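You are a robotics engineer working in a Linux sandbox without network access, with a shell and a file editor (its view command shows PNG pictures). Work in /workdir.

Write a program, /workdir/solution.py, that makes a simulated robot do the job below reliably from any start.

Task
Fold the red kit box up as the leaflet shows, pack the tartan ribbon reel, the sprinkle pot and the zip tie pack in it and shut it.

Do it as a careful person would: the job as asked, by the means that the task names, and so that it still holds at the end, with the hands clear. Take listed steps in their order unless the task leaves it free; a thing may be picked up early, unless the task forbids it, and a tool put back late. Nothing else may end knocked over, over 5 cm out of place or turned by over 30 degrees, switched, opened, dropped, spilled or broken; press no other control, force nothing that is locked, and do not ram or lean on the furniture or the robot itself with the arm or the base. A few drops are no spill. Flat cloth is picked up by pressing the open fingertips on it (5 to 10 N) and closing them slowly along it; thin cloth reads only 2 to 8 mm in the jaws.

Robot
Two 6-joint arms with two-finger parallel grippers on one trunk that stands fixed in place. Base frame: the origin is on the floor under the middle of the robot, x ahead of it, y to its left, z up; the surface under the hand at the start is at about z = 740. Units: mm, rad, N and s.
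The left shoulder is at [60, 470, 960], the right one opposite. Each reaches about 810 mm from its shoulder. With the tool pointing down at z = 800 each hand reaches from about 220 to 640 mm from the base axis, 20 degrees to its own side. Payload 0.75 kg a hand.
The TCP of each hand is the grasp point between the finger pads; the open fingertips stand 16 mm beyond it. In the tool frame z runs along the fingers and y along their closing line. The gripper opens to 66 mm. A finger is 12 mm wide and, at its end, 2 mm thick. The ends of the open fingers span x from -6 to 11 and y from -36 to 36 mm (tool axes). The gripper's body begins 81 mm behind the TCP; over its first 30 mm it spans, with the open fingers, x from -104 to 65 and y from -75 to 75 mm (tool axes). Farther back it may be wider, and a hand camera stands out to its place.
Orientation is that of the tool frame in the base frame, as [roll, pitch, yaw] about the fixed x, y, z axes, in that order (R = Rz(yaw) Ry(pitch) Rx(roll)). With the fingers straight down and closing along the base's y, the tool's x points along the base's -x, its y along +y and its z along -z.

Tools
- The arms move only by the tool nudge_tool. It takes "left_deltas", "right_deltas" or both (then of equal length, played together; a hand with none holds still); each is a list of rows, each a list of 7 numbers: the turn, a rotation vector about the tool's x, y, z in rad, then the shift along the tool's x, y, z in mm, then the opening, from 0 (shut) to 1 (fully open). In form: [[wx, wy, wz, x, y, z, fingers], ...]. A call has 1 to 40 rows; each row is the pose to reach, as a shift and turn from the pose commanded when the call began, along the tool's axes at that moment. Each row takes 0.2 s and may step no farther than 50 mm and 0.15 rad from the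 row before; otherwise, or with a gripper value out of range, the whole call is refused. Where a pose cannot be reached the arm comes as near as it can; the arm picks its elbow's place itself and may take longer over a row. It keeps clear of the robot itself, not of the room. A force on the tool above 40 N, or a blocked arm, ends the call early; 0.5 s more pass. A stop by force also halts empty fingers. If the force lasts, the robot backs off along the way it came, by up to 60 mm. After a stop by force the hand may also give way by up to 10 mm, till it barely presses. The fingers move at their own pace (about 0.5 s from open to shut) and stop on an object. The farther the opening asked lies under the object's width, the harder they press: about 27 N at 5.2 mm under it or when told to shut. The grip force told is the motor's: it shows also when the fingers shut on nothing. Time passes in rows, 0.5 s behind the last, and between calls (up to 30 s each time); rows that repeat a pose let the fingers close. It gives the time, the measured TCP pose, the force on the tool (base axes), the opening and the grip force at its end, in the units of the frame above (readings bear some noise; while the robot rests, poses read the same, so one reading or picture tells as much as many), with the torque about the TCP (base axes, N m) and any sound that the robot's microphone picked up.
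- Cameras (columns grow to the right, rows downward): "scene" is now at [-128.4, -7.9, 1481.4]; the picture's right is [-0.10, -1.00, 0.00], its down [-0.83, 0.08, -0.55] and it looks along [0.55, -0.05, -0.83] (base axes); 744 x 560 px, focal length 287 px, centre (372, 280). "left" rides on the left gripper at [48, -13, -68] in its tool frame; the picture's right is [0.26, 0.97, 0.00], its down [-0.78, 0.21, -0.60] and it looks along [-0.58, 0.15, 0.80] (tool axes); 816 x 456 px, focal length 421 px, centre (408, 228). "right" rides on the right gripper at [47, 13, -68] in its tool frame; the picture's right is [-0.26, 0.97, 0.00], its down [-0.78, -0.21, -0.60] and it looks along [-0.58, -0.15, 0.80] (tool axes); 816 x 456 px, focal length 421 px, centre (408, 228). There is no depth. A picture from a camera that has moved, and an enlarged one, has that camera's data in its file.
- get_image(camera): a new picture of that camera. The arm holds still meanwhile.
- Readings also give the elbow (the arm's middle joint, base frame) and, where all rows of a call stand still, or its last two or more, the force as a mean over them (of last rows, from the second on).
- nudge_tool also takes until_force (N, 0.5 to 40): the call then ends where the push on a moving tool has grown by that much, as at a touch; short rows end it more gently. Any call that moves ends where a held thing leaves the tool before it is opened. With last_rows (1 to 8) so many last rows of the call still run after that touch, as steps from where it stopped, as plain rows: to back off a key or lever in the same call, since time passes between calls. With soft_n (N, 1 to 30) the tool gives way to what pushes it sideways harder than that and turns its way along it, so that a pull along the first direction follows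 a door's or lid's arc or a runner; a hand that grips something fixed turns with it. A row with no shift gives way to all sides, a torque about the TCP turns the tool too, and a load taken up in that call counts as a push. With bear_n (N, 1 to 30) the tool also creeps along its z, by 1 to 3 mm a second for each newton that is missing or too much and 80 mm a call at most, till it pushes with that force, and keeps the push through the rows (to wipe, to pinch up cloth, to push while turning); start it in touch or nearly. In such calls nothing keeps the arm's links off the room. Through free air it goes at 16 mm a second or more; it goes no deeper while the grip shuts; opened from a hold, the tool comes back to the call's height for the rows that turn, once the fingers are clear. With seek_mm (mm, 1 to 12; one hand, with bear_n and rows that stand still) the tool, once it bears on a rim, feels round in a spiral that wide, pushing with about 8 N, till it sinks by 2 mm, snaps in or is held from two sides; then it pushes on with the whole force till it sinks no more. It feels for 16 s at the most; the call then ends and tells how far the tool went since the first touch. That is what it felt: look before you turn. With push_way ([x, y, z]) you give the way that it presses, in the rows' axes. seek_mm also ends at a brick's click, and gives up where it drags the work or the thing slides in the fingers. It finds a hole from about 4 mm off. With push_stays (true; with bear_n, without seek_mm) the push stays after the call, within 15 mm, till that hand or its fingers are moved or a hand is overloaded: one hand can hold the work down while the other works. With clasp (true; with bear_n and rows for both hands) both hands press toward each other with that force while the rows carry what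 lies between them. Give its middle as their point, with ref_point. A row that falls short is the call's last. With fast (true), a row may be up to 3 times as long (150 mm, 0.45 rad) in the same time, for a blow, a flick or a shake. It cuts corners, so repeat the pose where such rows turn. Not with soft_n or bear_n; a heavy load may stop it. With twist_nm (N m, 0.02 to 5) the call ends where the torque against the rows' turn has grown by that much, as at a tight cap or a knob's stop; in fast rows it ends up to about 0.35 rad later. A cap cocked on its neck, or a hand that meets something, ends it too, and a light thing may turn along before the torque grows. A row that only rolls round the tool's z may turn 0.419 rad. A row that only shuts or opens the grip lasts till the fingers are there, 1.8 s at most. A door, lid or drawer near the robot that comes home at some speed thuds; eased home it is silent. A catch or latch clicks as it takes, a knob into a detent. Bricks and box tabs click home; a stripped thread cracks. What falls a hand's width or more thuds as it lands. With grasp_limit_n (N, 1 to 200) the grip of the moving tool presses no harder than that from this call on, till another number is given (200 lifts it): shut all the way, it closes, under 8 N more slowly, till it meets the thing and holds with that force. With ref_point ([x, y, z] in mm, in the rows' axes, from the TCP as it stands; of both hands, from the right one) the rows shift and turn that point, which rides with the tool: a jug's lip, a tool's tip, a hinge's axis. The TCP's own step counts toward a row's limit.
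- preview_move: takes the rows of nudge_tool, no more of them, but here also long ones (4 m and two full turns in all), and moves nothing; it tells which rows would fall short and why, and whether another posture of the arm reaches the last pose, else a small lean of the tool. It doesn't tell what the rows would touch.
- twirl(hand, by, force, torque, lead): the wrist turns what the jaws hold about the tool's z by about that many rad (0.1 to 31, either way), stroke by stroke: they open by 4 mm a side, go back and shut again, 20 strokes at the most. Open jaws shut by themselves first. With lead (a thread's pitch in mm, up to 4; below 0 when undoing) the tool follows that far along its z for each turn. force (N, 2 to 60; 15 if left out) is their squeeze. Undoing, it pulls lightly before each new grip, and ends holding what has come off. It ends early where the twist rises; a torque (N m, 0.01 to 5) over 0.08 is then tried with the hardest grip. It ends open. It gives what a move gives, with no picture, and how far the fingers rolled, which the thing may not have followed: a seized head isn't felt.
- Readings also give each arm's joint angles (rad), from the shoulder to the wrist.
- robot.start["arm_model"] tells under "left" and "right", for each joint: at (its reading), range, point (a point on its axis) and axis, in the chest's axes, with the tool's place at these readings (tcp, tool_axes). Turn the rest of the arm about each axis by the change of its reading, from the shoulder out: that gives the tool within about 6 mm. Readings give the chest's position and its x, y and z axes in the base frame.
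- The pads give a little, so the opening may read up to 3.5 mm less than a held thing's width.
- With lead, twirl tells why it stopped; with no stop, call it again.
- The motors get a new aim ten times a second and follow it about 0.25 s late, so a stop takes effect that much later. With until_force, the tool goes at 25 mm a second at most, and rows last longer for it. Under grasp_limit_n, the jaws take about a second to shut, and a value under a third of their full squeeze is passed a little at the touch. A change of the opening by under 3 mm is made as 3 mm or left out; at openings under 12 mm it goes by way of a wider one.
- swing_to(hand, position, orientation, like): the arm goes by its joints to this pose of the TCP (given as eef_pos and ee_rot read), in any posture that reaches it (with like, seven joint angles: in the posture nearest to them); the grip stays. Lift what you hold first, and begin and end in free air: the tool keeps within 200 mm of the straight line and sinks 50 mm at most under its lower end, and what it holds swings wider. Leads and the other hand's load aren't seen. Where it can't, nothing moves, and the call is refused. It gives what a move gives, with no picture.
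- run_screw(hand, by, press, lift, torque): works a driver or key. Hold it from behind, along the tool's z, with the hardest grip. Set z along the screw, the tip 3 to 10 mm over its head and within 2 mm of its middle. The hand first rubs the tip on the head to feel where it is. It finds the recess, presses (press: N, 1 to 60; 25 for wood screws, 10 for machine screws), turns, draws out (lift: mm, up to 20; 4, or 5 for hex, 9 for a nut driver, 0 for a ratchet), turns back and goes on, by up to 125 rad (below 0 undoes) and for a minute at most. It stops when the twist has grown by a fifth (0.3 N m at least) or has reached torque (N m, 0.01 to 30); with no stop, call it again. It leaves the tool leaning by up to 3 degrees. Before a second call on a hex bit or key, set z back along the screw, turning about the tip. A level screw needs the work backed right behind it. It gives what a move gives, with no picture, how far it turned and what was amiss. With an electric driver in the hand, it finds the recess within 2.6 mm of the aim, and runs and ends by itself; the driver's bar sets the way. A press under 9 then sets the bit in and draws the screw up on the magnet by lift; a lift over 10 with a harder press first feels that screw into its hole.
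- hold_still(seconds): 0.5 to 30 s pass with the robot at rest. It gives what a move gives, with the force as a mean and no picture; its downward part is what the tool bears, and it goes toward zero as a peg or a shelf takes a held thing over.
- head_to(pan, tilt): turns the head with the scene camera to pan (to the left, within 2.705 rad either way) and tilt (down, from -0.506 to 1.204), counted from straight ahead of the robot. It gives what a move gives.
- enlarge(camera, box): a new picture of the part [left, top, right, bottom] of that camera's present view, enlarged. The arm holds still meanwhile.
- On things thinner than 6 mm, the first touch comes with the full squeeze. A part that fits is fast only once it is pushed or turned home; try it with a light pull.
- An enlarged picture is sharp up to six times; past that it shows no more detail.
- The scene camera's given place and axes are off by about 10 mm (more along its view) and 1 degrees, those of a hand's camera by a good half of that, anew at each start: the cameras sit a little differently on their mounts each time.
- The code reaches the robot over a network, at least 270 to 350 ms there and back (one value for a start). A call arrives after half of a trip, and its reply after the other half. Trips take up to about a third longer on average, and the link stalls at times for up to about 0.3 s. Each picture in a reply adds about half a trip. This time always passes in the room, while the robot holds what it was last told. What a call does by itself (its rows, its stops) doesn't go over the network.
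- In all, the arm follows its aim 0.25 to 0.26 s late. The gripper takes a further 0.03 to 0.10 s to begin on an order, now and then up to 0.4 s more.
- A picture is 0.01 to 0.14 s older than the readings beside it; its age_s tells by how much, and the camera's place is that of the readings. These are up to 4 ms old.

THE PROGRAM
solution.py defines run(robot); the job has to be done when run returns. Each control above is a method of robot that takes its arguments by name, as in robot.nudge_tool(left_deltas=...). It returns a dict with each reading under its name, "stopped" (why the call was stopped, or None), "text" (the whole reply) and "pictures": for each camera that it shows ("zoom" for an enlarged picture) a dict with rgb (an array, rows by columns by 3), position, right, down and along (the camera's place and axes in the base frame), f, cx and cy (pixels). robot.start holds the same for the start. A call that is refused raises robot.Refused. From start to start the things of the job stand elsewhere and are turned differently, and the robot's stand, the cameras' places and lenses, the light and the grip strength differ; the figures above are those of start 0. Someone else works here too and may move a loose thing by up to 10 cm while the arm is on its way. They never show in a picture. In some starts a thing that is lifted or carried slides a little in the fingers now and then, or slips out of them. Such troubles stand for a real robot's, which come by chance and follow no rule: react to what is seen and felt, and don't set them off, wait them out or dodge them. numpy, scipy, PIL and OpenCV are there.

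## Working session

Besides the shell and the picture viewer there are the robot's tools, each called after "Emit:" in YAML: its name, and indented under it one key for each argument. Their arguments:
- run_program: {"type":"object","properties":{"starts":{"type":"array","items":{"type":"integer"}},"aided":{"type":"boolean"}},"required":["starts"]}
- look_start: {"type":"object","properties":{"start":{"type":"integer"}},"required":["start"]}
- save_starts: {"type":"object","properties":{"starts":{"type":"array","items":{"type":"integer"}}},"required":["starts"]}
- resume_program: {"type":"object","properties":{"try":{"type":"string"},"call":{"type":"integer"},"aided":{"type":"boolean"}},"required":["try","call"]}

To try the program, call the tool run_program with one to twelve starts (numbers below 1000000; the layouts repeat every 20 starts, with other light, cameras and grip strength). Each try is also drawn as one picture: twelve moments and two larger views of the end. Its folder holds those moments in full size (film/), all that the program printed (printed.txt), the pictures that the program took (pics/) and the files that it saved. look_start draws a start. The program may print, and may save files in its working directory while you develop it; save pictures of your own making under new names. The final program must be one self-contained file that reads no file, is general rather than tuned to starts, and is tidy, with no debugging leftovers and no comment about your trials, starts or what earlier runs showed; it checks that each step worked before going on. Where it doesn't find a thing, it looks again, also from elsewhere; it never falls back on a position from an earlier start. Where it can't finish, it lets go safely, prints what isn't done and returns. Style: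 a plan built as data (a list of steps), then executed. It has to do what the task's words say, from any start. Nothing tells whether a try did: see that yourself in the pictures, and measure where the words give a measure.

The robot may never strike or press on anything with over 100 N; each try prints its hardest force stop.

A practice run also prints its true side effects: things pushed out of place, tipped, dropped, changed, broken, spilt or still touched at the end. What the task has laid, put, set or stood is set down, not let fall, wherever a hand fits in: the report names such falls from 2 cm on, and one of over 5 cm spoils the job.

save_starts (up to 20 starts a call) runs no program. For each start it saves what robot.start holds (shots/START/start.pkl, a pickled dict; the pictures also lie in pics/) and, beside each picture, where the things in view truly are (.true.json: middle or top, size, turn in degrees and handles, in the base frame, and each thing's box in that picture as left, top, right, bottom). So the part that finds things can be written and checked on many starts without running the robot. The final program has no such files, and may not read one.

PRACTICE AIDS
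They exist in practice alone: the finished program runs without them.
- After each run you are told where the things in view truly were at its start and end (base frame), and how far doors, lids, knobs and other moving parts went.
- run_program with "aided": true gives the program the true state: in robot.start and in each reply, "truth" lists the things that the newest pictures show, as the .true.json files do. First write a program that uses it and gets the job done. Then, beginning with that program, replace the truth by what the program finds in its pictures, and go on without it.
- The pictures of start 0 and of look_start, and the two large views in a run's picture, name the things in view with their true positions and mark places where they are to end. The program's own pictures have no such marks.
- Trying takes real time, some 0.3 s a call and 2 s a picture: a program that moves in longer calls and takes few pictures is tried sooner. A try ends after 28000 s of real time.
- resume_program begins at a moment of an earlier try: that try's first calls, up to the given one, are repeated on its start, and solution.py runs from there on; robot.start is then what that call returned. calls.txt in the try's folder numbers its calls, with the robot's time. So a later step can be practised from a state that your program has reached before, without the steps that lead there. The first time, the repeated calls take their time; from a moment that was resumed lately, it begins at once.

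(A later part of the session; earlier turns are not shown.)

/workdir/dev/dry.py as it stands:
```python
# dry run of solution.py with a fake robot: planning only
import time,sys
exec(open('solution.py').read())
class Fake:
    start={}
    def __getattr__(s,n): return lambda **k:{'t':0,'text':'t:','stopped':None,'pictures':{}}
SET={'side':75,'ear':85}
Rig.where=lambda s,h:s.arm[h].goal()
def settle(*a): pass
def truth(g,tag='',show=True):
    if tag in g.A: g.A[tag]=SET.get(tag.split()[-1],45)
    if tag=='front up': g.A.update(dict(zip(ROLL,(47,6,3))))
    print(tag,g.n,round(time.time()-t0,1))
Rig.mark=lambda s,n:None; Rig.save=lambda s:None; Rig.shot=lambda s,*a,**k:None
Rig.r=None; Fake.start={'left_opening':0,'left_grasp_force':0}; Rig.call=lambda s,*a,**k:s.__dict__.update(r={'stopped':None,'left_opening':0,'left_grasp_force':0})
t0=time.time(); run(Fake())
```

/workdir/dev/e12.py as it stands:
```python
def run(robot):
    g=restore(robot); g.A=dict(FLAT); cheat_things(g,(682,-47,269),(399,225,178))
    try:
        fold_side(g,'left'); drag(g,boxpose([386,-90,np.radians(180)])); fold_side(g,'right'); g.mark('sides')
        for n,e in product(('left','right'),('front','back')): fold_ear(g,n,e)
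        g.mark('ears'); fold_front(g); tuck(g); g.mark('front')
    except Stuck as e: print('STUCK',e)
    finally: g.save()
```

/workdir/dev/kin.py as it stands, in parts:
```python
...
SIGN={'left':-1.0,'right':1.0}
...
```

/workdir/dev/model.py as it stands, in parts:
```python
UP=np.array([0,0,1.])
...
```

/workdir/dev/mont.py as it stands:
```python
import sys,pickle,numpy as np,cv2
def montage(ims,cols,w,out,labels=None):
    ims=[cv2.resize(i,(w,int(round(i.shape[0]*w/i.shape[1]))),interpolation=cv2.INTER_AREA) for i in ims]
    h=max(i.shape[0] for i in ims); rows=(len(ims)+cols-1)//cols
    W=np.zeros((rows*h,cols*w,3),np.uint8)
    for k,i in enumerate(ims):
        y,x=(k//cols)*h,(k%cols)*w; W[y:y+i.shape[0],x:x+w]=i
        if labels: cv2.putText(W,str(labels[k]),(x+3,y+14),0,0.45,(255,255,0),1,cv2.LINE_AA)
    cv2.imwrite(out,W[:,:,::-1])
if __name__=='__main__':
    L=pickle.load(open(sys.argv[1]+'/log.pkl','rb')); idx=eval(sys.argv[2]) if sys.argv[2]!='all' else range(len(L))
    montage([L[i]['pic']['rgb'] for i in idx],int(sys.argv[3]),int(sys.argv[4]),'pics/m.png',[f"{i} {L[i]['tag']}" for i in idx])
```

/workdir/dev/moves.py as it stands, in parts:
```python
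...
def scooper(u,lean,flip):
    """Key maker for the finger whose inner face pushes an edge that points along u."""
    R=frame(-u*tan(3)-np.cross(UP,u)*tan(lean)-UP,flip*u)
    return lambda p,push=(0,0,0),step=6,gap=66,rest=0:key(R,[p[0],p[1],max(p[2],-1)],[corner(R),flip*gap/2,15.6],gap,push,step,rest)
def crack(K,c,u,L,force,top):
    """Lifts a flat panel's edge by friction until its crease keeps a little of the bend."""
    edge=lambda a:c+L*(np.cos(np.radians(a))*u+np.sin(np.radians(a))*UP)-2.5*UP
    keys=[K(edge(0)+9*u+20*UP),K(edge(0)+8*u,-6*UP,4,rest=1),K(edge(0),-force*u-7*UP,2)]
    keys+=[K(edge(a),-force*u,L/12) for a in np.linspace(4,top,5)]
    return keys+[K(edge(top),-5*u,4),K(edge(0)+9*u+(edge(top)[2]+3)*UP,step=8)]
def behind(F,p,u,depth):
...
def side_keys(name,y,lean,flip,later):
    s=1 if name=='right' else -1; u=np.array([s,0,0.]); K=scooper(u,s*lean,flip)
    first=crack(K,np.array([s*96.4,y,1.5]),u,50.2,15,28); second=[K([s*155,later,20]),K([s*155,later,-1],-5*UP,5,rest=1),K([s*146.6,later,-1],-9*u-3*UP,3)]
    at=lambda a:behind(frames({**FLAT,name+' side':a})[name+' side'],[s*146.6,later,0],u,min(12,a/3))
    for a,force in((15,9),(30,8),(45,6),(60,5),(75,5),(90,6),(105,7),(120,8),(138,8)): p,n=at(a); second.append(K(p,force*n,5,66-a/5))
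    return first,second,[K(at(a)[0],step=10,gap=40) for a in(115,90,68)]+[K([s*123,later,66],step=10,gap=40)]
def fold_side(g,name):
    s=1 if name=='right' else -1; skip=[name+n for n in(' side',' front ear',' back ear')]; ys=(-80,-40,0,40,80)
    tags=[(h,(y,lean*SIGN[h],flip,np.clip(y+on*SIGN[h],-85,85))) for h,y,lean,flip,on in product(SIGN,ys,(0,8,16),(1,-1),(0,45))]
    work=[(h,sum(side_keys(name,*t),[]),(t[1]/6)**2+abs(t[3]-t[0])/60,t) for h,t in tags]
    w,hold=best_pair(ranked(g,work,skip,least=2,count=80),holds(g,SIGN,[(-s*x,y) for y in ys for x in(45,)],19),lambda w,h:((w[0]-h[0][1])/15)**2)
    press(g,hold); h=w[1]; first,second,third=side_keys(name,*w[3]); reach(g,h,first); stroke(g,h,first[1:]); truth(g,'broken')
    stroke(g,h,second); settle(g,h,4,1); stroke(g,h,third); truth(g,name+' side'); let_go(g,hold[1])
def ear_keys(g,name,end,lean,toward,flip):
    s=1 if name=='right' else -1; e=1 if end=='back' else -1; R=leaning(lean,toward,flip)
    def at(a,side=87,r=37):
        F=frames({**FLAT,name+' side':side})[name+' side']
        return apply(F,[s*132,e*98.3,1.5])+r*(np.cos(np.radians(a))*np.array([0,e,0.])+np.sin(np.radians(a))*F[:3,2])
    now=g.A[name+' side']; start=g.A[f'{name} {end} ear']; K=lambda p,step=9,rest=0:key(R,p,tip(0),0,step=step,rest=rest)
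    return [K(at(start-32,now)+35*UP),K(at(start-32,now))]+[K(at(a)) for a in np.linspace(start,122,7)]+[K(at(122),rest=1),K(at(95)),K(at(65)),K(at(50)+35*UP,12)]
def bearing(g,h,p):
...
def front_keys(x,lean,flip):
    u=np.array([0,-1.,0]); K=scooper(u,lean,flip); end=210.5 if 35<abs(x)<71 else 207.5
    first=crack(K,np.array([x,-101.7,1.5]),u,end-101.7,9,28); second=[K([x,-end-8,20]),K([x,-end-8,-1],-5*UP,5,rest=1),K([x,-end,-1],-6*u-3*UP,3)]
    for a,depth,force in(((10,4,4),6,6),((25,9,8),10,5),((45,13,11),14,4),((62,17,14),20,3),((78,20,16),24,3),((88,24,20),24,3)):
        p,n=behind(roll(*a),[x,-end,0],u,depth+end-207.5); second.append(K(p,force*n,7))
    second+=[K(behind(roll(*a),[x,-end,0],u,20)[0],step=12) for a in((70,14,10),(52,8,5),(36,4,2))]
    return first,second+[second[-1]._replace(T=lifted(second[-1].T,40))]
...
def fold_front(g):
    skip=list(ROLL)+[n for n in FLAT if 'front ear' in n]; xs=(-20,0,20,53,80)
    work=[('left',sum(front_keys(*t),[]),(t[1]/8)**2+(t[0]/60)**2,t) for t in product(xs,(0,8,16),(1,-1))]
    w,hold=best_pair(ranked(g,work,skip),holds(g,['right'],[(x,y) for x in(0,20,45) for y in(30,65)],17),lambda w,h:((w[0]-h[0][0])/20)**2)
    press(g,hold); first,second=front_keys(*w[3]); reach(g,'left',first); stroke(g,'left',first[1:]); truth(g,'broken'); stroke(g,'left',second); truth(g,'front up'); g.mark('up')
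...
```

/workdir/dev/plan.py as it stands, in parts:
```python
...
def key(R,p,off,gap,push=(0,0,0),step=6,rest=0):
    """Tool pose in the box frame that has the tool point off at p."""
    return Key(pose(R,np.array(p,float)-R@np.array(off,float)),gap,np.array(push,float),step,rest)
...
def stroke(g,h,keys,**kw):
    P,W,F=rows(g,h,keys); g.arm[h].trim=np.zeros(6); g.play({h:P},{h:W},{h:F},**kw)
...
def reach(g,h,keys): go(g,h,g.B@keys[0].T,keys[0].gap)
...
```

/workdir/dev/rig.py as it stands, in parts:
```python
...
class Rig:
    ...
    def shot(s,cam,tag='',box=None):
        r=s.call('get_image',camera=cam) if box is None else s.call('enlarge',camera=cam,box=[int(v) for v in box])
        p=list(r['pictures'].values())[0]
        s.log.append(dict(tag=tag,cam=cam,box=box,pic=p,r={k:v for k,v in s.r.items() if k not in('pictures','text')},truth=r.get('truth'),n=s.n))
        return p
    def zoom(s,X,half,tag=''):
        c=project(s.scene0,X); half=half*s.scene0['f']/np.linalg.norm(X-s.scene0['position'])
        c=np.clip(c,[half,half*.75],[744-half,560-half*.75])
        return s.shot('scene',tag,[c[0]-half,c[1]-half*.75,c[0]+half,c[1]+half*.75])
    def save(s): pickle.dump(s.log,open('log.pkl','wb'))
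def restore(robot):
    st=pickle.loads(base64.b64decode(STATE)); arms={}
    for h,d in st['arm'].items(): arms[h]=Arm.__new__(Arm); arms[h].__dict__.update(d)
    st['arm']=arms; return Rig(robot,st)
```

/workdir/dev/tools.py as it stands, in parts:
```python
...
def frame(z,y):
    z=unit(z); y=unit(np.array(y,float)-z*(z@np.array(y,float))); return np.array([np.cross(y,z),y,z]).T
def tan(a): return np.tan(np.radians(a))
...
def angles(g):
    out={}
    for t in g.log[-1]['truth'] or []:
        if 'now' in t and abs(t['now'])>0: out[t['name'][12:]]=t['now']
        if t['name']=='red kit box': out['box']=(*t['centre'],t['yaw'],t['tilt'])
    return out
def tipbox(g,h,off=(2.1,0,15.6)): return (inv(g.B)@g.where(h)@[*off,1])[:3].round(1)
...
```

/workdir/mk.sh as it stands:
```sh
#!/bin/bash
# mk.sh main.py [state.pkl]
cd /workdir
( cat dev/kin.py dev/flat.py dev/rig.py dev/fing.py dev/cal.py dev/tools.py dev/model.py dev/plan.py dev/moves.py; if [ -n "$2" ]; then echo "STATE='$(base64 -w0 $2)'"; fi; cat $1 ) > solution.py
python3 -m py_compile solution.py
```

Emit:
resume_program:
  try: "031_start14"
  call: 65
  aided: true

```text
start 14: the program ran to its end; ended at 258 s after 29 calls; force stops 0; side effects: kit box is still touched; picture: runs/032_start14/film.png
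truly, at the start (base frame, mm): red kit box middle [374.0, -83.0, 741.0], turned -180.0 degrees; tartan ribbon reel middle [309.0, 228.0, 756.0], turned -92.0 degrees; red kit box inside top [374.0, -85.0, 743.0], turned -180.0 degrees; sprinkle pot middle [394.0, 225.0, 757.0], turned -92.0 degrees; zip tie pack middle [479.0, 222.0, 754.0], turned -92.0 degrees; towel middle [480.0, 433.0, 761.0], its own corners [[614.0, 447.0, 742.0], [541.0, 495.0, 741.0], [345.0, 369.0, 763.0], [471.0, 448.0, 783.0]], 21% lying open; trims tray middle [399.0, 225.0, 746.0], turned -92.0 degrees; red kit box front wall middle [373.0, 44.0, 741.0], turned to -0.0 degrees (shut 90.0, open 0.0); red kit box right side middle [252.0, -84.0, 741.0], turned to 0.0 degrees (shut 90.0, open 0.0); red kit box wall top middle [373.0, 73.0, 741.0], turned to -0.0 degrees (shut 90.0, open 0.0); red kit box right front ear middle [251.0, 44.0, 741.0], turned to -0.0 degrees (shut 90.0, open 0.0); red kit box left side middle [496.0, -83.0, 741.0], turned to 0.0 degrees (shut 90.0, open 0.0); red kit box inner wall middle [373.0, 101.0, 741.0], turned to 0.0 degrees (shut 90.0, open 0.0); red kit box back wall middle [375.0, -211.0, 741.0], turned to -0.0 degrees (shut 90.0, open 0.0); red kit box left front ear middle [495.0, 45.0, 741.0], turned to -0.0 degrees (shut 90.0, open 0.0); red kit box right back ear middle [253.0, -211.0, 741.0], turned to 0.0 degrees (shut 90.0, open 0.0)
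truly, at the end (base frame, mm): red kit box middle [398.0, -90.0, 741.0], turned -180.0 degrees; tartan ribbon reel middle [309.0, 228.0, 756.0], turned -92.0 degrees; red kit box inside top [398.0, -92.0, 743.0], turned -180.0 degrees; sprinkle pot middle [394.0, 225.0, 757.0], turned -92.0 degrees; zip tie pack middle [479.0, 222.0, 754.0], turned -92.0 degrees; red kit box right side middle [276.0, -90.0, 742.0], turned to 1.2 degrees (shut 90.0, open 0.0); red kit box left side middle [503.0, -90.0, 766.0], turned to 72.7 degrees (shut 90.0, open 0.0); red kit box front wall middle [398.0, 37.0, 742.0], turned to 0.1 degrees (shut 90.0, open 0.0); red kit box right back ear middle [277.0, -217.0, 742.0], turned to 0.1 degrees (shut 90.0, open 0.0); red kit box left front ear middle [503.0, 38.0, 766.0], turned to -0.5 degrees (shut 90.0, open 0.0); red kit box right front ear middle [276.0, 37.0, 742.0], turned to 0.0 degrees (shut 90.0, open 0.0); red kit box back wall middle [399.0, -217.0, 741.0], turned to 0.0 degrees (shut 90.0, open 0.0); red kit box wall top middle [398.0, 66.0, 742.0], turned to -0.0 degrees (shut 90.0, open 0.0); red kit box left back ear middle [503.0, -217.0, 766.0], turned to -0.5 degrees (shut 90.0, open 0.0); red kit box inner wall middle [398.0, 94.0, 742.0], turned to 0.0 degrees (shut 90.0, open 0.0); leaflet middle [682.0, -47.0, 873.0], turned -91.0 degrees
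truly, parts that move: red kit box front wall turns from 90 (shut) to 0 (open) degrees: -0 at the start, -0 to 0.1 on the way, 0.1 at the end; red kit box right side turns from 90 (shut) to 0 (open) degrees: 0 at the start, 0 to 1.3 on the way, 1.2 at the end; red kit box wall top turns from 90 (shut) to 0 (open) degrees: -0 at the start, -0.1 to -0 on the way, -0 at the end; red kit box right front ear turns from 90 (shut) to 0 (open) degrees: -0 at the start, -0 to -0 on the way, 0 at the end; red kit box left side turns from 90 (shut) to 0 (open) degrees: 0 at the start, 0 to 134.4 on the way, 72.7 at the end; red kit box inner wall turns from 90 (shut) to 0 (open) degrees: 0 at the start, 0 to 0.1 on the way, 0 at the end; red kit box back wall turns from 90 (shut) to 0 (open) degrees: -0 at the start, -0 to -0 on the way, 0 at the end; red kit box left front ear turns from 90 (shut) to 0 (open) degrees: -0 at the start, -0.5 to -0 on the way, -0.5 at the end
  pair -2.0 l -0.9 ((0,-180),6,-45,1) r -1.1 ((-60,230),6,-45,1) gap 263
dragged [389. -92.] 180.2 ls?73
((-45, 0), 44, -20, 1)
   held [0.6, 0.7, 20.0]
MARK held 74
aim [155.1  -4.9  -0.3] is [157.2  -1.4   0.5] inner z 3.5 F [-1.  3. 24.] 63.0 0.5 hold [-45.2   3.7   5.1] [1.1, 0.5, 19.2]  [389. -92.] 180.2 ls=73
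aim [147.6  -4.9  -0.4] is [148.2  -3.2   0.6] inner z 3.4 F [20.  8. 17.] 64.0 8.4 hold [-46.3   3.    5.1] [2.1, -0.8, 18.7]  [390. -91.] 180.2 ls=73
aim [146.3  -4.9   3.2] is [130.   -4.6   8.3] inner z 12.4 F [-1.  1. -5.] 61.6 0.1 hold [-50.3   0.5   5.4] [2.2, 3.0, 18.1]  [399. -90.] 180.2 ls=73
aim [145.6  -4.9   8.4] is [123.6  -5.2  15.2] inner z 19.9 F [ 1. -0. -7.] 61.6 0.1 hold [-50.3   0.4   5.3] [2.5, 0.6, 19.8]  [398. -90.] 180.1 ls=73
aim [144.5  -4.9  13.5] is [122.2  -5.4  20.5] inner z 25.2 F [ 1. -0. -6.] 61.6 0.1 hold [-50.3   0.5   5.2] [2.3, 1.3, 19.8]  [398. -90.] 180.1 ls=73
aim [142.7  -4.9  18.5] is [120.6  -4.8  25.1] inner z 29.8 F [ 2.  2. -7.] 61.6 0.1 hold [-50.3   0.5   5.2] [2.4, 1.8, 19.3]  [398. -90.] 180.1 ls=73
```

```bash
cd /workdir
python3 - <<'E'
s=open('dev/moves.py').read()
s=s.replace("R=frame(-u*tan(3)-np.cross","R=frame(-u*tan(5)-np.cross")
s=s.replace("""    keys=[K(edge(0)+9*u+20*UP),K(edge(0)+8*u,-6*UP,4,rest=1),K(edge(0),-force*u-7*UP,2)]
    keys+=[K(edge(a),-force*u,L/12) for a in np.linspace(4,top,5)]
    return keys+[K(edge(top),-5*u,4),K(edge(0)+9*u+(edge(top)[2]+3)*UP,step=8)]""","""    keys=[K(edge(0)+8*u+20*UP),K(edge(0)+7*u,-4*UP,4,rest=1),K(edge(0),-force*u-3*UP,2,rest=1),K(edge(0)+UP,-force*u,.3),K(edge(3),-force*u,.7)]
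    keys+=[K(edge(a),-force*u,L/25) for a in np.linspace(6,top,3)]
    return keys+[K(edge(top),-3*u,4),K(edge(0)+8*u+(edge(top)[2]+3)*UP,step=8)]""")
s=s.replace("u,50.2,15,28)","u,50.2,9,18)").replace("u,end-101.7,9,28)","u,end-101.7,7,16)")
s=s.replace("K([s*155,later,20]),K([s*155,later,-1],-5*UP,5,rest=1),K([s*146.6,later,-1],-9*u-3*UP,3)]","K([s*154,later,20]),K([s*154,later,-1],-4*UP,5,rest=1),K([s*146.6,later,-1],-9*u-3*UP,3),K([s*146.6,later,1],-9*u,.6)]")
s=s.replace("(t[1]/6)**2+abs(t[3]-t[0])/60","(t[1]/3)**2+abs(t[3]-t[0])/60").replace("product(SIGN,ys,(0,8,16),(1,-1),(0,45))","product(SIGN,ys,(0,4,8),(1,-1),(0,45))").replace("((w[0]-h[0][1])/15)**2","((w[0]-h[0][1])/30)**2")
s=s.replace("(t[1]/8)**2+(t[0]/60)**2,t) for t in product(xs,(0,8,16)","(t[1]/4)**2+(t[0]/60)**2,t) for t in product(xs,(0,4,8)")
s=s.replace("np.linspace(start,122,7)]+[K(at(122),rest=1)","np.linspace(start,136,8)]+[K(at(136),rest=1)")
open('dev/moves.py','w').write(s)
E
sed -i 's/\[386,-90/[388,-90/' dev/e12.py; ./mk.sh dev/e12.py runs/011_start14/state_cal.pkl; python3 dev/dry.py | grep -E "pair|STUCK"
```

```text
  pair 3.5 r 0.1 (80,0,1,80) l 1.6 ((45,40),44,25,-1) gap 37Traceback (most recent call last):
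  File "/workdir/dev/dry.py", line 16, in <module>
    t0=time.time(); run(Fake())
                    ~~~^^^^^^^^
  File "<string>", line 593, in run
  File "<string>", line 528, in fold_side
  File "<string>", line 482, in press
KeyError: 'left_wrist_force'
```

Emit:
resume_program:
  try: "011_start14"
  call: 37
  aided: true

```text
start 14: the program ran to its end; ended at 285 s after 47 calls; force stops 0; side effects: kit box is still touched; kit box right front ear is still touched; picture: runs/033_start14/film.png
truly, at the start (base frame, mm): red kit box middle [374.0, -83.0, 741.0], turned -180.0 degrees; tartan ribbon reel middle [309.0, 228.0, 756.0], turned -92.0 degrees; red kit box inside top [374.0, -85.0, 743.0], turned -180.0 degrees; sprinkle pot middle [394.0, 225.0, 757.0], turned -92.0 degrees; zip tie pack middle [479.0, 222.0, 754.0], turned -92.0 degrees; towel middle [480.0, 433.0, 761.0], its own corners [[614.0, 447.0, 742.0], [541.0, 495.0, 741.0], [345.0, 369.0, 763.0], [471.0, 448.0, 783.0]], 21% lying open; trims tray middle [399.0, 225.0, 746.0], turned -92.0 degrees; red kit box front wall middle [373.0, 44.0, 741.0], turned to -0.0 degrees (shut 90.0, open 0.0); red kit box right side middle [252.0, -84.0, 741.0], turned to 0.0 degrees (shut 90.0, open 0.0); red kit box wall top middle [373.0, 73.0, 741.0], turned to -0.0 degrees (shut 90.0, open 0.0); red kit box right front ear middle [251.0, 44.0, 741.0], turned to -0.0 degrees (shut 90.0, open 0.0); red kit box left side middle [496.0, -83.0, 741.0], turned to 0.0 degrees (shut 90.0, open 0.0); red kit box inner wall middle [373.0, 101.0, 741.0], turned to 0.0 degrees (shut 90.0, open 0.0); red kit box back wall middle [375.0, -211.0, 741.0], turned to -0.0 degrees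 (shut 90.0, open 0.0); red kit box left front ear middle [495.0, 45.0, 741.0], turned to -0.0 degrees (shut 90.0, open 0.0); red kit box right back ear middle [253.0, -211.0, 741.0], turned to 0.0 degrees (shut 90.0, open 0.0)
truly, at the end (base frame, mm): red kit box middle [395.0, -92.0, 741.0], turned -179.0 degrees; tartan ribbon reel middle [309.0, 228.0, 756.0], turned -92.0 degrees; red kit box inside top [395.0, -93.0, 743.0], turned -179.0 degrees; sprinkle pot middle [394.0, 225.0, 757.0], turned -92.0 degrees; zip tie pack middle [479.0, 222.0, 754.0], turned -92.0 degrees; red kit box right front ear middle [272.0, 34.0, 741.0], turned to -0.0 degrees (shut 90.0, open 0.0); red kit box back wall middle [397.0, -219.0, 741.0], turned to 0.0 degrees (shut 90.0, open 0.0); red kit box left side middle [517.0, -90.0, 742.0], turned to 0.0 degrees (shut 90.0, open 0.0); red kit box left back ear middle [519.0, -217.0, 742.0], turned to 0.0 degrees (shut 90.0, open 0.0); red kit box right side middle [273.0, -93.0, 741.0], turned to -0.0 degrees (shut 90.0, open 0.0); red kit box front wall middle [394.0, 36.0, 742.0], turned to 0.0 degrees (shut 90.0, open 0.0); red kit box wall top middle [393.0, 64.0, 742.0], turned to -0.0 degrees (shut 90.0, open 0.0); red kit box inner wall middle [393.0, 93.0, 742.0], turned to 0.0 degrees (shut 90.0, open 0.0); red kit box right back ear middle [275.0, -220.0, 742.0], turned to 0.0 degrees (shut 90.0, open 0.0); red kit box lid middle [399.0, -341.0, 741.0], turned to -0.0 degrees (shut 90.0, open 0.0); red kit box left front ear middle [516.0, 38.0, 742.0], turned to 0.0 degrees (shut 90.0, open 0.0)
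truly, parts that move: red kit box front wall turns from 90 (shut) to 0 (open) degrees: -0 at the start, -0 to 0.2 on the way, 0 at the end; red kit box right side turns from 90 (shut) to 0 (open) degrees: 0 at the start, 0 to 0 on the way, -0 at the end; red kit box wall top turns from 90 (shut) to 0 (open) degrees: -0 at the start, -0 to -0 on the way, -0 at the end; red kit box right front ear turns from 90 (shut) to 0 (open) degrees: -0 at the start, -0 to -0 on the way, -0 at the end; red kit box left side turns from 90 (shut) to 0 (open) degrees: 0 at the start, 0 to 0.1 on the way, 0 at the end; red kit box inner wall turns from 90 (shut) to 0 (open) degrees: 0 at the start, 0 to 0 on the way, 0 at the end; red kit box back wall turns from 90 (shut) to 0 (open) degrees: -0 at the start, -0 to -0 on the way, 0 at the end; red kit box left front ear turns from 90 (shut) to 0 (open) degrees: -0 at the start, -0 to -0 on the way, 0 at the end
  pair 3.5 r 0.1 (80,0,1,80) l 1.6 ((45,40),44,25,-1) gap 37
   held [-0.8, 1.3, 21.5]
broken [373. -85.] 179.8 
   miss [-9.6 -0.   5.9] 39.2 0.1
left side [371. -87.] 179.1 
  pair -2.0 l -0.9 ((-60,-180),6,0,-1) r -1.1 ((-60,230),6,-45,1) gap 247
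dragged [388. -90.] 180.0 
  pair 1.9 r 0.9 (-80,0,1,-35) l 0.7 ((-45,-80),34,-45,1) gap 29
   held [-3.1, 2.6, 19.8]
broken [389. -89.] 179.7 
   miss [ 7.4 -5.1  6. ] 37.4 0.1
right side [394. -89.] 180.5 
MARK sides 65
  pair 3.4 l 3.3 (25,0,-1) r 0.1 ((0,50),12,25,1) gap 38
   held [4.9, 3.8, 20.8]
left front ear [394. -90.] 180.3 
  pair 0.3 r 0.0 (3,-40,1) l 0.3 ((30,-50),24,-20,1) gap 50
   held [1.5, 0.1, 17.9]
left back ear [395. -91.] 180.9 
  pair 0.2 l 0.2 (3,40,1) r 0.1 ((-30,50),12,25,1) gap 45
   held [7.2, 5.4, 20.2]
  # 84 ["left hand out of reach, approached as far as the arm can: row 4 (row 4: the arm would meet the robot's body; short by 6.0 mm and 0.0 rad)"]
STUCK halted
```

```bash
cd /workdir && sed -i "s/'left_opening':0,'left_grasp_force':0})/'left_opening':0,'left_grasp_force':0,'left_wrist_force':0,'right_wrist_force':0})/" dev/dry.py; cat > dev/e13.py <<'E'
def run(robot):
    g=restore(robot); h='right'; u=np.array([-1,0,0.]); K=scooper(u,0,1); y=60
    def st(tag,p,push,step=2,pic=0):
        k=K(p,push,step,62); stroke(g,h,[k]); w=g.r[h+'_opening']/2; off=(2.1,w,15.6)
        print(tag,p,'is',tipbox(g,h,off),'in',tipbox(g,h,(2.1,-w,15.6))[2],'F',(g.B[:3,:3].T@g.r[h+'_wrist_force']).round(),g.r[h+'_grasp_force'],end=' ')
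        g.zoom((g.B@[-120,0,0,1])[:3],170,tag); print(angles(g).get('left side'))
        if pic: g.shot(h,tag)
    try:
        reach(g,h,[K([-155,y,20],gap=62)])
        for N,top in((9,(1,3,6)),(9,(1,4,8,11)),(14,(1,4,8,11,14))):
            st('down',[-154,y,-1],-4*UP,4); st('in',[-146.6,y,-1],-N*u-3*UP,pic=N==14)
            for z in top: st('up',[-146.6,y,z],-N*u,.7,pic=z==8)
            st('off',[-155,y,top[-1]],0*u,3)
    except Stuck as e: print('STUCK',e)
    finally: g.save()
E
./mk.sh dev/e13.py runs/028_start14/state_held.pkl
```

```text
(no output)
```

Emit:
resume_program:
  try: "028_start14"
  call: 39
  aided: true

```text
start 14: the program ran to its end; ended at 159 s after 46 calls; force stops 0; side effects: kit box is still touched; picture: runs/034_start14/film.png
truly, at the start (base frame, mm): red kit box middle [374.0, -83.0, 741.0], turned -180.0 degrees; tartan ribbon reel middle [309.0, 228.0, 756.0], turned -92.0 degrees; red kit box inside top [374.0, -85.0, 743.0], turned -180.0 degrees; sprinkle pot middle [394.0, 225.0, 757.0], turned -92.0 degrees; zip tie pack middle [479.0, 222.0, 754.0], turned -92.0 degrees; towel middle [480.0, 433.0, 761.0], its own corners [[614.0, 447.0, 742.0], [541.0, 495.0, 741.0], [345.0, 369.0, 763.0], [471.0, 448.0, 783.0]], 21% lying open; trims tray middle [399.0, 225.0, 746.0], turned -92.0 degrees; red kit box front wall middle [373.0, 44.0, 741.0], turned to -0.0 degrees (shut 90.0, open 0.0); red kit box right side middle [252.0, -84.0, 741.0], turned to 0.0 degrees (shut 90.0, open 0.0); red kit box wall top middle [373.0, 73.0, 741.0], turned to -0.0 degrees (shut 90.0, open 0.0); red kit box right front ear middle [251.0, 44.0, 741.0], turned to -0.0 degrees (shut 90.0, open 0.0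); red kit box left side middle [496.0, -83.0, 741.0], turned to 0.0 degrees (shut 90.0, open 0.0); red kit box inner wall middle [373.0, 101.0, 741.0], turned to 0.0 degrees (shut 90.0, open 0.0); red kit box back wall middle [375.0, -211.0, 741.0], turned to -0.0 degrees (shut 90.0, open 0.0); red kit box left front ear middle [495.0, 45.0, 741.0], turned to -0.0 degrees (shut 90.0, open 0.0); red kit box right back ear middle [253.0, -211.0, 741.0], turned to 0.0 degrees (shut 90.0, open 0.0)
truly, at the end (base frame, mm): red kit box middle [370.0, -85.0, 741.0], turned 179.0 degrees; tartan ribbon reel middle [309.0, 228.0, 756.0], turned -92.0 degrees; red kit box inside top [370.0, -87.0, 743.0], turned 179.0 degrees; sprinkle pot middle [394.0, 225.0, 757.0], turned -92.0 degrees; zip tie pack middle [479.0, 222.0, 754.0], turned -92.0 degrees; red kit box left side middle [493.0, -86.0, 741.0], turned to -0.0 degrees (shut 90.0, open 0.0); red kit box left back ear middle [491.0, -213.0, 742.0], turned to 0.0 degrees (shut 90.0, open 0.0); red kit box right side middle [248.0, -84.0, 742.0], turned to 0.0 degrees (shut 90.0, open 0.0); red kit box back wall middle [369.0, -213.0, 741.0], turned to 0.0 degrees (shut 90.0, open 0.0); red kit box right back ear middle [247.0, -211.0, 742.0], turned to 0.0 degrees (shut 90.0, open 0.0); red kit box front wall middle [372.0, 42.0, 742.0], turned to -0.0 degrees (shut 90.0, open 0.0); red kit box right front ear middle [250.0, 43.0, 742.0], turned to -0.0 degrees (shut 90.0, open 0.0); red kit box left front ear middle [494.0, 41.0, 742.0], turned to 0.0 degrees (shut 90.0, open 0.0); red kit box left lid wing middle [480.0, -339.0, 742.0], turned to -0.0 degrees (shut 90.0, open 0.0); red kit box wall top middle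 [372.0, 71.0, 742.0], turned to -0.0 degrees (shut 90.0, open 0.0); leaflet middle [682.0, -47.0, 873.0], turned -91.0 degrees
truly, parts that move: red kit box front wall turns from 90 (shut) to 0 (open) degrees: -0 at the start, -0 to -0 on the way, -0 at the end; red kit box right side turns from 90 (shut) to 0 (open) degrees: 0 at the start, 0 to 0 on the way, 0 at the end; red kit box wall top turns from 90 (shut) to 0 (open) degrees: -0 at the start, -0 to -0 on the way, -0 at the end; red kit box right front ear turns from 90 (shut) to 0 (open) degrees: -0 at the start, -0 to -0 on the way, -0 at the end; red kit box left side turns from 90 (shut) to 0 (open) degrees: 0 at the start, 0 to 10.6 on the way, -0 at the end; red kit box inner wall turns from 90 (shut) to 0 (open) degrees: 0 at the start, 0 to 0 on the way, -0 at the end; red kit box back wall turns from 90 (shut) to 0 (open) degrees: -0 at the start, -0 to -0 on the way, 0 at the end; red kit box left front ear turns from 90 (shut) to 0 (open) degrees: -0 at the start, -0 to -0 on the way, 0 at the end
down [-154, 60, -1] is [-151.8   60.9   -0.8] in 4.8 F [-1.  1. 13.] 0.0 None
in [-146.6, 60, -1] is [-144.9   59.9   -0.6] in 5.0 F [-22. -10.  -4.] 4.4 None
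up [-146.6, 60, 1] is [-144.8   59.8    1.4] in 7.0 F [-20.  -7.  -7.] 4.6 2.3
up [-146.6, 60, 3] is [-144.5   60.     2.2] in 7.8 F [-17.  -6.  -7.] 5.1 3.2
up [-146.6, 60, 6] is [-144.2   60.1    4.2] in 10.0 F [-12.  -2.  -7.] 5.7 5.6
off [-155, 60, 6] is [-154.3   59.6    6.3] in 11.9 F [14. 10.  2.] 0.0 0.4
down [-154, 60, -1] is [-153.1   60.8   -1.1] in 4.5 F [-8. -5. 13.] 0.2 0.4
in [-146.6, 60, -1] is [-144.2   59.4   -0.6] in 5.2 F [-19.  -8.  -3.] 3.2 0.4
up [-146.6, 60, 1] is [-143.7   59.5    0.1] in 6.1 F [-19.  -7.  -6.] 5.2 1.7
up [-146.6, 60, 4] is [-143.5   59.9    2.3] in 8.3 F [-17.  -5.  -7.] 4.2 3.8
up [-146.6, 60, 8] is [-142.9   60.5    4.8] in 11.0 F [-15.  -4.  -7.] 4.7 6.5
up [-146.6, 60, 11] is [-142.3   61.2    7.6] in 14.0 F [-6.  2. -6.] 4.7 9.8
off [-155, 60, 11] is [-155.4   60.6   11. ] in 16.7 F [14.  9.  2.] 0.0 None
down [-154, 60, -1] is [-153.9   62.1   -0.7] in 4.7 F [-5. -3. 13.] 0.1 None
in [-146.6, 60, -1] is [-142.8   59.3   -0.5] in 5.3 F [-23.  -6.  -1.] 5.0 None
up [-146.6, 60, 1] is [-142.4   59.4    0.2] in 6.0 F [-26. -10.  -6.] 6.6 1.5
up [-146.6, 60, 4] is [-141.4   60.4    1.2] in 7.2 F [-15.   0.  -6.] 6.6 2.3
up [-146.6, 60, 8] is [-140.7   60.7    4.6] in 10.7 F [-16.  -3.  -6.] 6.0 5.8
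up [-146.6, 60, 11] is [-140.3   61.2    6.3] in 12.8 F [-11.   2.  -6.] 7.0 7.9
up [-146.6, 60, 14] is [-139.9   61.4    8.7] in 15.4 F [-11.   2.  -7.] 5.8 10.6
off [-155, 60, 14] is [-153.9   60.    13.4] in 19.1 F [14. 10.  1.] 0.1 None
```

```bash
cd /workdir; cat > dev/e13.py <<'E'
def run(robot):
    g=restore(robot); h='right'; u=np.array([-1,0,0.]); y=60; L=50.2
    def K(p,tilt,push,step): R=frame(-u*tan(tilt)-UP,u); return key(R,p,[2.1,31,15.6],62,push,step)
    def st(tag,p,tilt,push,step=2):
        stroke(g,h,[K(p,tilt,push,step)]); w=g.r[h+'_opening']/2; off=(2.1,w,15.6)
        print(tag,np.round(p,1),'is',tipbox(g,h,off),'in',tipbox(g,h,(2.1,-w,15.6))[2],'F',(g.B[:3,:3].T@g.r[h+'_wrist_force']).round(),g.r[h+'_grasp_force'],end=' ')
        g.zoom((g.B@[-120,0,0,1])[:3],280,tag); print(angles(g).get('left side'))
    try:
        reach(g,h,[K([-155,y,20],5,(0,0,0),5)])
        st('down',[-154,y,-1],5,-4*UP,4); st('in',[-146.6,y,-1],5,-9*u-3*UP); st('up',[-146.6,y,1],4,-9*u+UP,.7)
        for a in(8,14,20,26,32,40,50):
            r=np.radians(a); e=np.cos(r)*u+np.sin(r)*UP; n=-np.sin(r)*u+np.cos(r)*UP
            st(a,np.array([-96.4,y,1.5])+L*e-2.3*n,5-.8*min(a,36),-9*e+3.5*n,2)
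        st('off',[-156,y,36],0,0*u,4)
    except Stuck as e: print('STUCK',e)
    finally: g.save()
E
./mk.sh dev/e13.py runs/028_start14/state_held.pkl
```

```text
(no output)
```

Emit:
resume_program:
  try: "028_start14"
  call: 39
  aided: true

```text
start 14: the program ran to its end; ended at 137 s after 23 calls; force stops 0; side effects: kit box is still touched; picture: runs/035_start14/film.png
truly, at the start (base frame, mm): red kit box middle [374.0, -83.0, 741.0], turned -180.0 degrees; tartan ribbon reel middle [309.0, 228.0, 756.0], turned -92.0 degrees; red kit box inside top [374.0, -85.0, 743.0], turned -180.0 degrees; sprinkle pot middle [394.0, 225.0, 757.0], turned -92.0 degrees; zip tie pack middle [479.0, 222.0, 754.0], turned -92.0 degrees; towel middle [480.0, 433.0, 761.0], its own corners [[614.0, 447.0, 742.0], [541.0, 495.0, 741.0], [345.0, 369.0, 763.0], [471.0, 448.0, 783.0]], 21% lying open; trims tray middle [399.0, 225.0, 746.0], turned -92.0 degrees; red kit box front wall middle [373.0, 44.0, 741.0], turned to -0.0 degrees (shut 90.0, open 0.0); red kit box right side middle [252.0, -84.0, 741.0], turned to 0.0 degrees (shut 90.0, open 0.0); red kit box wall top middle [373.0, 73.0, 741.0], turned to -0.0 degrees (shut 90.0, open 0.0); red kit box right front ear middle [251.0, 44.0, 741.0], turned to -0.0 degrees (shut 90.0, open 0.0); red kit box left side middle [496.0, -83.0, 741.0], turned to 0.0 degrees (shut 90.0, open 0.0); red kit box inner wall middle [373.0, 101.0, 741.0], turned to 0.0 degrees (shut 90.0, open 0.0); red kit box back wall middle [375.0, -211.0, 741.0], turned to -0.0 degrees (shut 90.0, open 0.0); red kit box left front ear middle [495.0, 45.0, 741.0], turned to -0.0 degrees (shut 90.0, open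 0.0); red kit box right back ear middle [253.0, -211.0, 741.0], turned to 0.0 degrees (shut 90.0, open 0.0)
truly, at the end (base frame, mm): red kit box middle [373.0, -84.0, 741.0], turned -180.0 degrees; tartan ribbon reel middle [309.0, 228.0, 756.0], turned -92.0 degrees; red kit box inside top [373.0, -85.0, 743.0], turned -180.0 degrees; sprinkle pot middle [394.0, 225.0, 757.0], turned -92.0 degrees; zip tie pack middle [479.0, 222.0, 754.0], turned -92.0 degrees; red kit box left back ear middle [496.0, -210.0, 742.0], turned to 0.0 degrees (shut 90.0, open 0.0); red kit box left side middle [496.0, -83.0, 742.0], turned to 0.0 degrees (shut 90.0, open 0.0); red kit box right side middle [251.0, -84.0, 742.0], turned to 0.0 degrees (shut 90.0, open 0.0); red kit box back wall middle [374.0, -211.0, 741.0], turned to 0.0 degrees (shut 90.0, open 0.0); red kit box right back ear middle [252.0, -211.0, 742.0], turned to 0.0 degrees (shut 90.0, open 0.0); red kit box front wall middle [373.0, 44.0, 742.0], turned to -0.0 degrees (shut 90.0, open 0.0); red kit box right front ear middle [251.0, 43.0, 742.0], turned to 0.0 degrees (shut 90.0, open 0.0); red kit box left lid wing middle [487.0, -336.0, 742.0], turned to -0.0 degrees (shut 90.0, open 0.0); red kit box wall top middle [373.0, 73.0, 742.0], turned to -0.0 degrees (shut 90.0, open 0.0); red kit box left front ear middle [495.0, 44.0, 742.0], turned to -0.0 degrees (shut 90.0, open 0.0); leaflet middle [682.0, -47.0, 873.0], turned -91.0 degrees
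truly, parts that move: red kit box front wall turns from 90 (shut) to 0 (open) degrees: -0 at the start, -0 to -0 on the way, -0 at the end; red kit box right side turns from 90 (shut) to 0 (open) degrees: 0 at the start, 0 to 0 on the way, 0 at the end; red kit box wall top turns from 90 (shut) to 0 (open) degrees: -0 at the start, -0 to -0 on the way, -0 at the end; red kit box right front ear turns from 90 (shut) to 0 (open) degrees: -0 at the start, -0 to -0 on the way, 0 at the end; red kit box left side turns from 90 (shut) to 0 (open) degrees: 0 at the start, 0 to 11.9 on the way, 0 at the end; red kit box inner wall turns from 90 (shut) to 0 (open) degrees: 0 at the start, 0 to 0 on the way, -0 at the end; red kit box back wall turns from 90 (shut) to 0 (open) degrees: -0 at the start, -0 to -0 on the way, 0 at the end; red kit box left front ear turns from 90 (shut) to 0 (open) degrees: -0 at the start, -0 to -0 on the way, -0 at the end
down [-154   60   -1] is [-151.8   60.9   -0.8] in 4.8 F [-1.  1. 13.] 0.0 None
in [-146.6   60.    -1. ] is [-144.9   59.9   -0.6] in 5.0 F [-22. -10.  -4.] 4.4 None
up [-146.6   60.     1. ] is [-144.7   59.8    1.1] in 5.7 F [-19. -10.  -5.] 4.0 2.0
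8 [-146.4   60.     6.2] is [-144.2   60.     5.3] in 4.4 F [-20. -10.  -7.] 3.5 6.9
14 [-145.7   60.    11.4] is [-143.5   60.     9.6] in 3.3 F [-21.  -9.  -8.] 4.3 11.9
20 [-144.4   60.    16.5] is [-132.6   54.1   13.1] in 2.4 F [-11.  -7.  -3.] 0.0 None
26 [-142.5   60.    21.4] is [-130.6   54.1   17.9] in 2.2 F [-10.  -8.  -3.] 0.2 None
32 [-140.2   60.    26.2] is [-128.7   54.2   23.3] in 2.2 F [-8. -7. -1.] 0.0 None
40 [-136.3   60.    32. ] is [-124.9   55.3   26.5] in 2.3 F [-9. -9. -3.] 0.2 None
50 [-130.4   60.    38.5] is [-117.4   58.8   27.4] in 3.6 F [-8. -7. -6.] 0.0 None
off [-156   60   36] is [-156.7   60.9   34.9] in 35.1 F [13.  9.  1.] 0.1 None
```

```bash
cd /workdir && cat > dev/e13.py <<'E'
def run(robot):
    g=restore(robot); h='right'; u=np.array([-1,0,0.]); y=60; L=50.2
    def K(p,tilt,push,step): R=frame(-u*tan(tilt)-UP,u); return key(R,p,[2.1,31,15.6],62,push,step)
    def st(tag,p,tilt,push,step=2,see=1):
        stroke(g,h,[K(p,tilt,push,step)]); w=g.r[h+'_opening']/2; off=(2.1,w,15.6)
        print(tag,np.round(p,1),'is',tipbox(g,h,off),'F',(g.B[:3,:3].T@g.r[h+'_wrist_force']).round(),g.r[h+'_grasp_force'],end=' ')
        if see: g.zoom((g.B@[-130,0,0,1])[:3],200,tag); print(angles(g).get('left side'),end='')
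        print()
    try:
        reach(g,h,[K([-155,y,20],5,(0,0,0),5)])
        st('down',[-154,y,-1],4,-2*UP,4,0); st('in',[-146.6,y,-1],4,-7*u-UP,see=0); st('deep',[-146.6,y,-1],4,-7*u-17*UP,see=0); g.shot(h,'tip',[480,150,760,310]); g.shot(h,'all')
        st('in',[-146.6,y,-1],4,-10*u-8*UP,see=0); st('up',[-146.6,y,1],4,-10*u+UP,.7)
        for a in(8,13,17,21,26,32,40):
            r=np.radians(a); e=np.cos(r)*u+np.sin(r)*UP; n=-np.sin(r)*u+np.cos(r)*UP
            st(a,np.array([-96.4,y,1.5])+L*e-2.3*n,4,-10*e+min(4.5,a/3)*n,2)
            if a==8: g.shot(h,'tip',[480,150,760,310])
    except Stuck as e: print('STUCK',e)
    finally: g.save()
E
./mk.sh dev/e13.py runs/028_start14/state_held.pkl
```

```text
(no output)
```

Emit:
resume_program:
  try: "028_start14"
  call: 39
  aided: true

```text
start 14: the program ran to its end; ended at 135 s after 24 calls; force stops 0; side effects: kit box is still touched; picture: runs/036_start14/film.png
truly, at the start (base frame, mm): red kit box middle [374.0, -83.0, 741.0], turned -180.0 degrees; tartan ribbon reel middle [309.0, 228.0, 756.0], turned -92.0 degrees; red kit box inside top [374.0, -85.0, 743.0], turned -180.0 degrees; sprinkle pot middle [394.0, 225.0, 757.0], turned -92.0 degrees; zip tie pack middle [479.0, 222.0, 754.0], turned -92.0 degrees; towel middle [480.0, 433.0, 761.0], its own corners [[614.0, 447.0, 742.0], [541.0, 495.0, 741.0], [345.0, 369.0, 763.0], [471.0, 448.0, 783.0]], 21% lying open; trims tray middle [399.0, 225.0, 746.0], turned -92.0 degrees; red kit box front wall middle [373.0, 44.0, 741.0], turned to -0.0 degrees (shut 90.0, open 0.0); red kit box right side middle [252.0, -84.0, 741.0], turned to 0.0 degrees (shut 90.0, open 0.0); red kit box wall top middle [373.0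, 73.0, 741.0], turned to -0.0 degrees (shut 90.0, open 0.0); red kit box right front ear middle [251.0, 44.0, 741.0], turned to -0.0 degrees (shut 90.0, open 0.0); red kit box left side middle [496.0, -83.0, 741.0], turned to 0.0 degrees (shut 90.0, open 0.0); red kit box inner wall middle [373.0, 101.0, 741.0], turned to 0.0 degrees (shut 90.0, open 0.0); red kit box back wall middle [375.0, -211.0, 741.0], turned to -0.0 degrees (shut 90.0, open 0.0); red kit box left front ear middle [495.0, 45.0, 741.0], turned to -0.0 degrees (shut 90.0, open 0.0); red kit box right back ear middle [253.0, -211.0, 741.0], turned to 0.0 degrees (shut 90.0, open 0.0)
truly, at the end (base frame, mm): red kit box middle [372.0, -84.0, 741.0], turned -180.0 degrees; tartan ribbon reel middle [309.0, 228.0, 756.0], turned -92.0 degrees; red kit box inside top [372.0, -86.0, 743.0], turned -180.0 degrees; sprinkle pot middle [394.0, 225.0, 757.0], turned -92.0 degrees; zip tie pack middle [479.0, 222.0, 754.0], turned -92.0 degrees; red kit box left side middle [494.0, -84.0, 742.0], turned to 0.0 degrees (shut 90.0, open 0.0); red kit box right side middle [250.0, -84.0, 742.0], turned to 0.0 degrees (shut 90.0, open 0.0); red kit box left back ear middle [495.0, -211.0, 742.0], turned to 0.0 degrees (shut 90.0, open 0.0); red kit box back wall middle [373.0, -211.0, 741.0], turned to 0.0 degrees (shut 90.0, open 0.0); red kit box right back ear middle [251.0, -211.0, 742.0], turned to 0.0 degrees (shut 90.0, open 0.0); red kit box front wall middle [372.0, 43.0, 742.0], turned to -0.0 degrees (shut 90.0, open 0.0); red kit box right front ear middle [250.0, 43.0, 742.0], turned to -0.0 degrees (shut 90.0, open 0.0); red kit box left front ear middle [494.0, 44.0, 742.0], turned to 0.0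 degrees (shut 90.0, open 0.0); red kit box wall top middle [372.0, 72.0, 742.0], turned to -0.0 degrees (shut 90.0, open 0.0); red kit box left lid wing middle [485.0, -337.0, 742.0], turned to -0.0 degrees (shut 90.0, open 0.0); red kit box lid middle [373.0, -333.0, 742.0], turned to -0.0 degrees (shut 90.0, open 0.0)
truly, parts that move: red kit box front wall turns from 90 (shut) to 0 (open) degrees: -0 at the start, -0 to -0 on the way, -0 at the end; red kit box right side turns from 90 (shut) to 0 (open) degrees: 0 at the start, 0 to 0 on the way, 0 at the end; red kit box wall top turns from 90 (shut) to 0 (open) degrees: -0 at the start, -0 to -0 on the way, -0 at the end; red kit box right front ear turns from 90 (shut) to 0 (open) degrees: -0 at the start, -0 to -0 on the way, -0 at the end; red kit box left side turns from 90 (shut) to 0 (open) degrees: 0 at the start, 0 to 12.2 on the way, 0 at the end; red kit box inner wall turns from 90 (shut) to 0 (open) degrees: 0 at the start, 0 to 0 on the way, -0 at the end; red kit box back wall turns from 90 (shut) to 0 (open) degrees: -0 at the start, -0 to -0 on the way, 0 at the end; red kit box left front ear turns from 90 (shut) to 0 (open) degrees: -0 at the start, -0 to -0 on the way, 0 at the end
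down [-154   60   -1] is [-153.4   61.4   -0.8] F [-4. -1. 11.] 0.0 
in [-146.6   60.    -1. ] is [-145.2   59.7   -0.8] F [-13.  -6.  -4.] 1.7 
deep [-146.6   60.    -1. ] is [-145.    59.6   -0.9] F [-20.  -9.   5.] 4.7 
in [-146.6   60.    -1. ] is [-144.3   59.9   -0.7] F [-8.  1. -2.] 6.0 
up [-146.6   60.     1. ] is [-143.9   60.6    1.4] F [-15.  -3.  -6.] 5.3 2.5
8 [-146.4   60.     6.2] is [-143.5   60.8    5. ] F [-19.  -6.  -8.] 4.7 6.4
13 [-145.8   60.    10.6] is [-142.4   60.7    8.5] F [-13.  -3.  -8.] 5.2 10.6
17 [-145.1   60.    14. ] is [-142.2   60.8   10.3] F [-22.  -7.  -8.] 4.6 12.2
21 [-144.1   60.    17.3] is [-129.6   51.6   13.3] F [-10. -10.  -5.] 0.1 None
26 [-142.5   60.    21.4] is [-126.6   53.6   14.6] F [-12.  -9.  -5.] 0.0 None
32 [-140.2   60.    26.2] is [-123.2   54.    18.3] F [-13. -10.  -3.] 0.1 None
40 [-136.3   60.    32. ] is [-119.    54.8   21.6] F [-12.  -8.  -4.] 0.0 None
```

```bash
cd /workdir && python3 -c "
import pickle
L=pickle.load(open('runs/036_start14/log.pkl','rb')); print([(i,l['tag']) for i,l in enumerate(L)])" && python3 dev/mont.py runs/036_start14 "[1,0,4]" 3 520
```

```text
[(0, 'tip'), (1, 'all'), (2, 'up'), (3, 8), (4, 'tip'), (5, 13), (6, 17), (7, 21), (8, 26), (9, 32), (10, 40)]
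```

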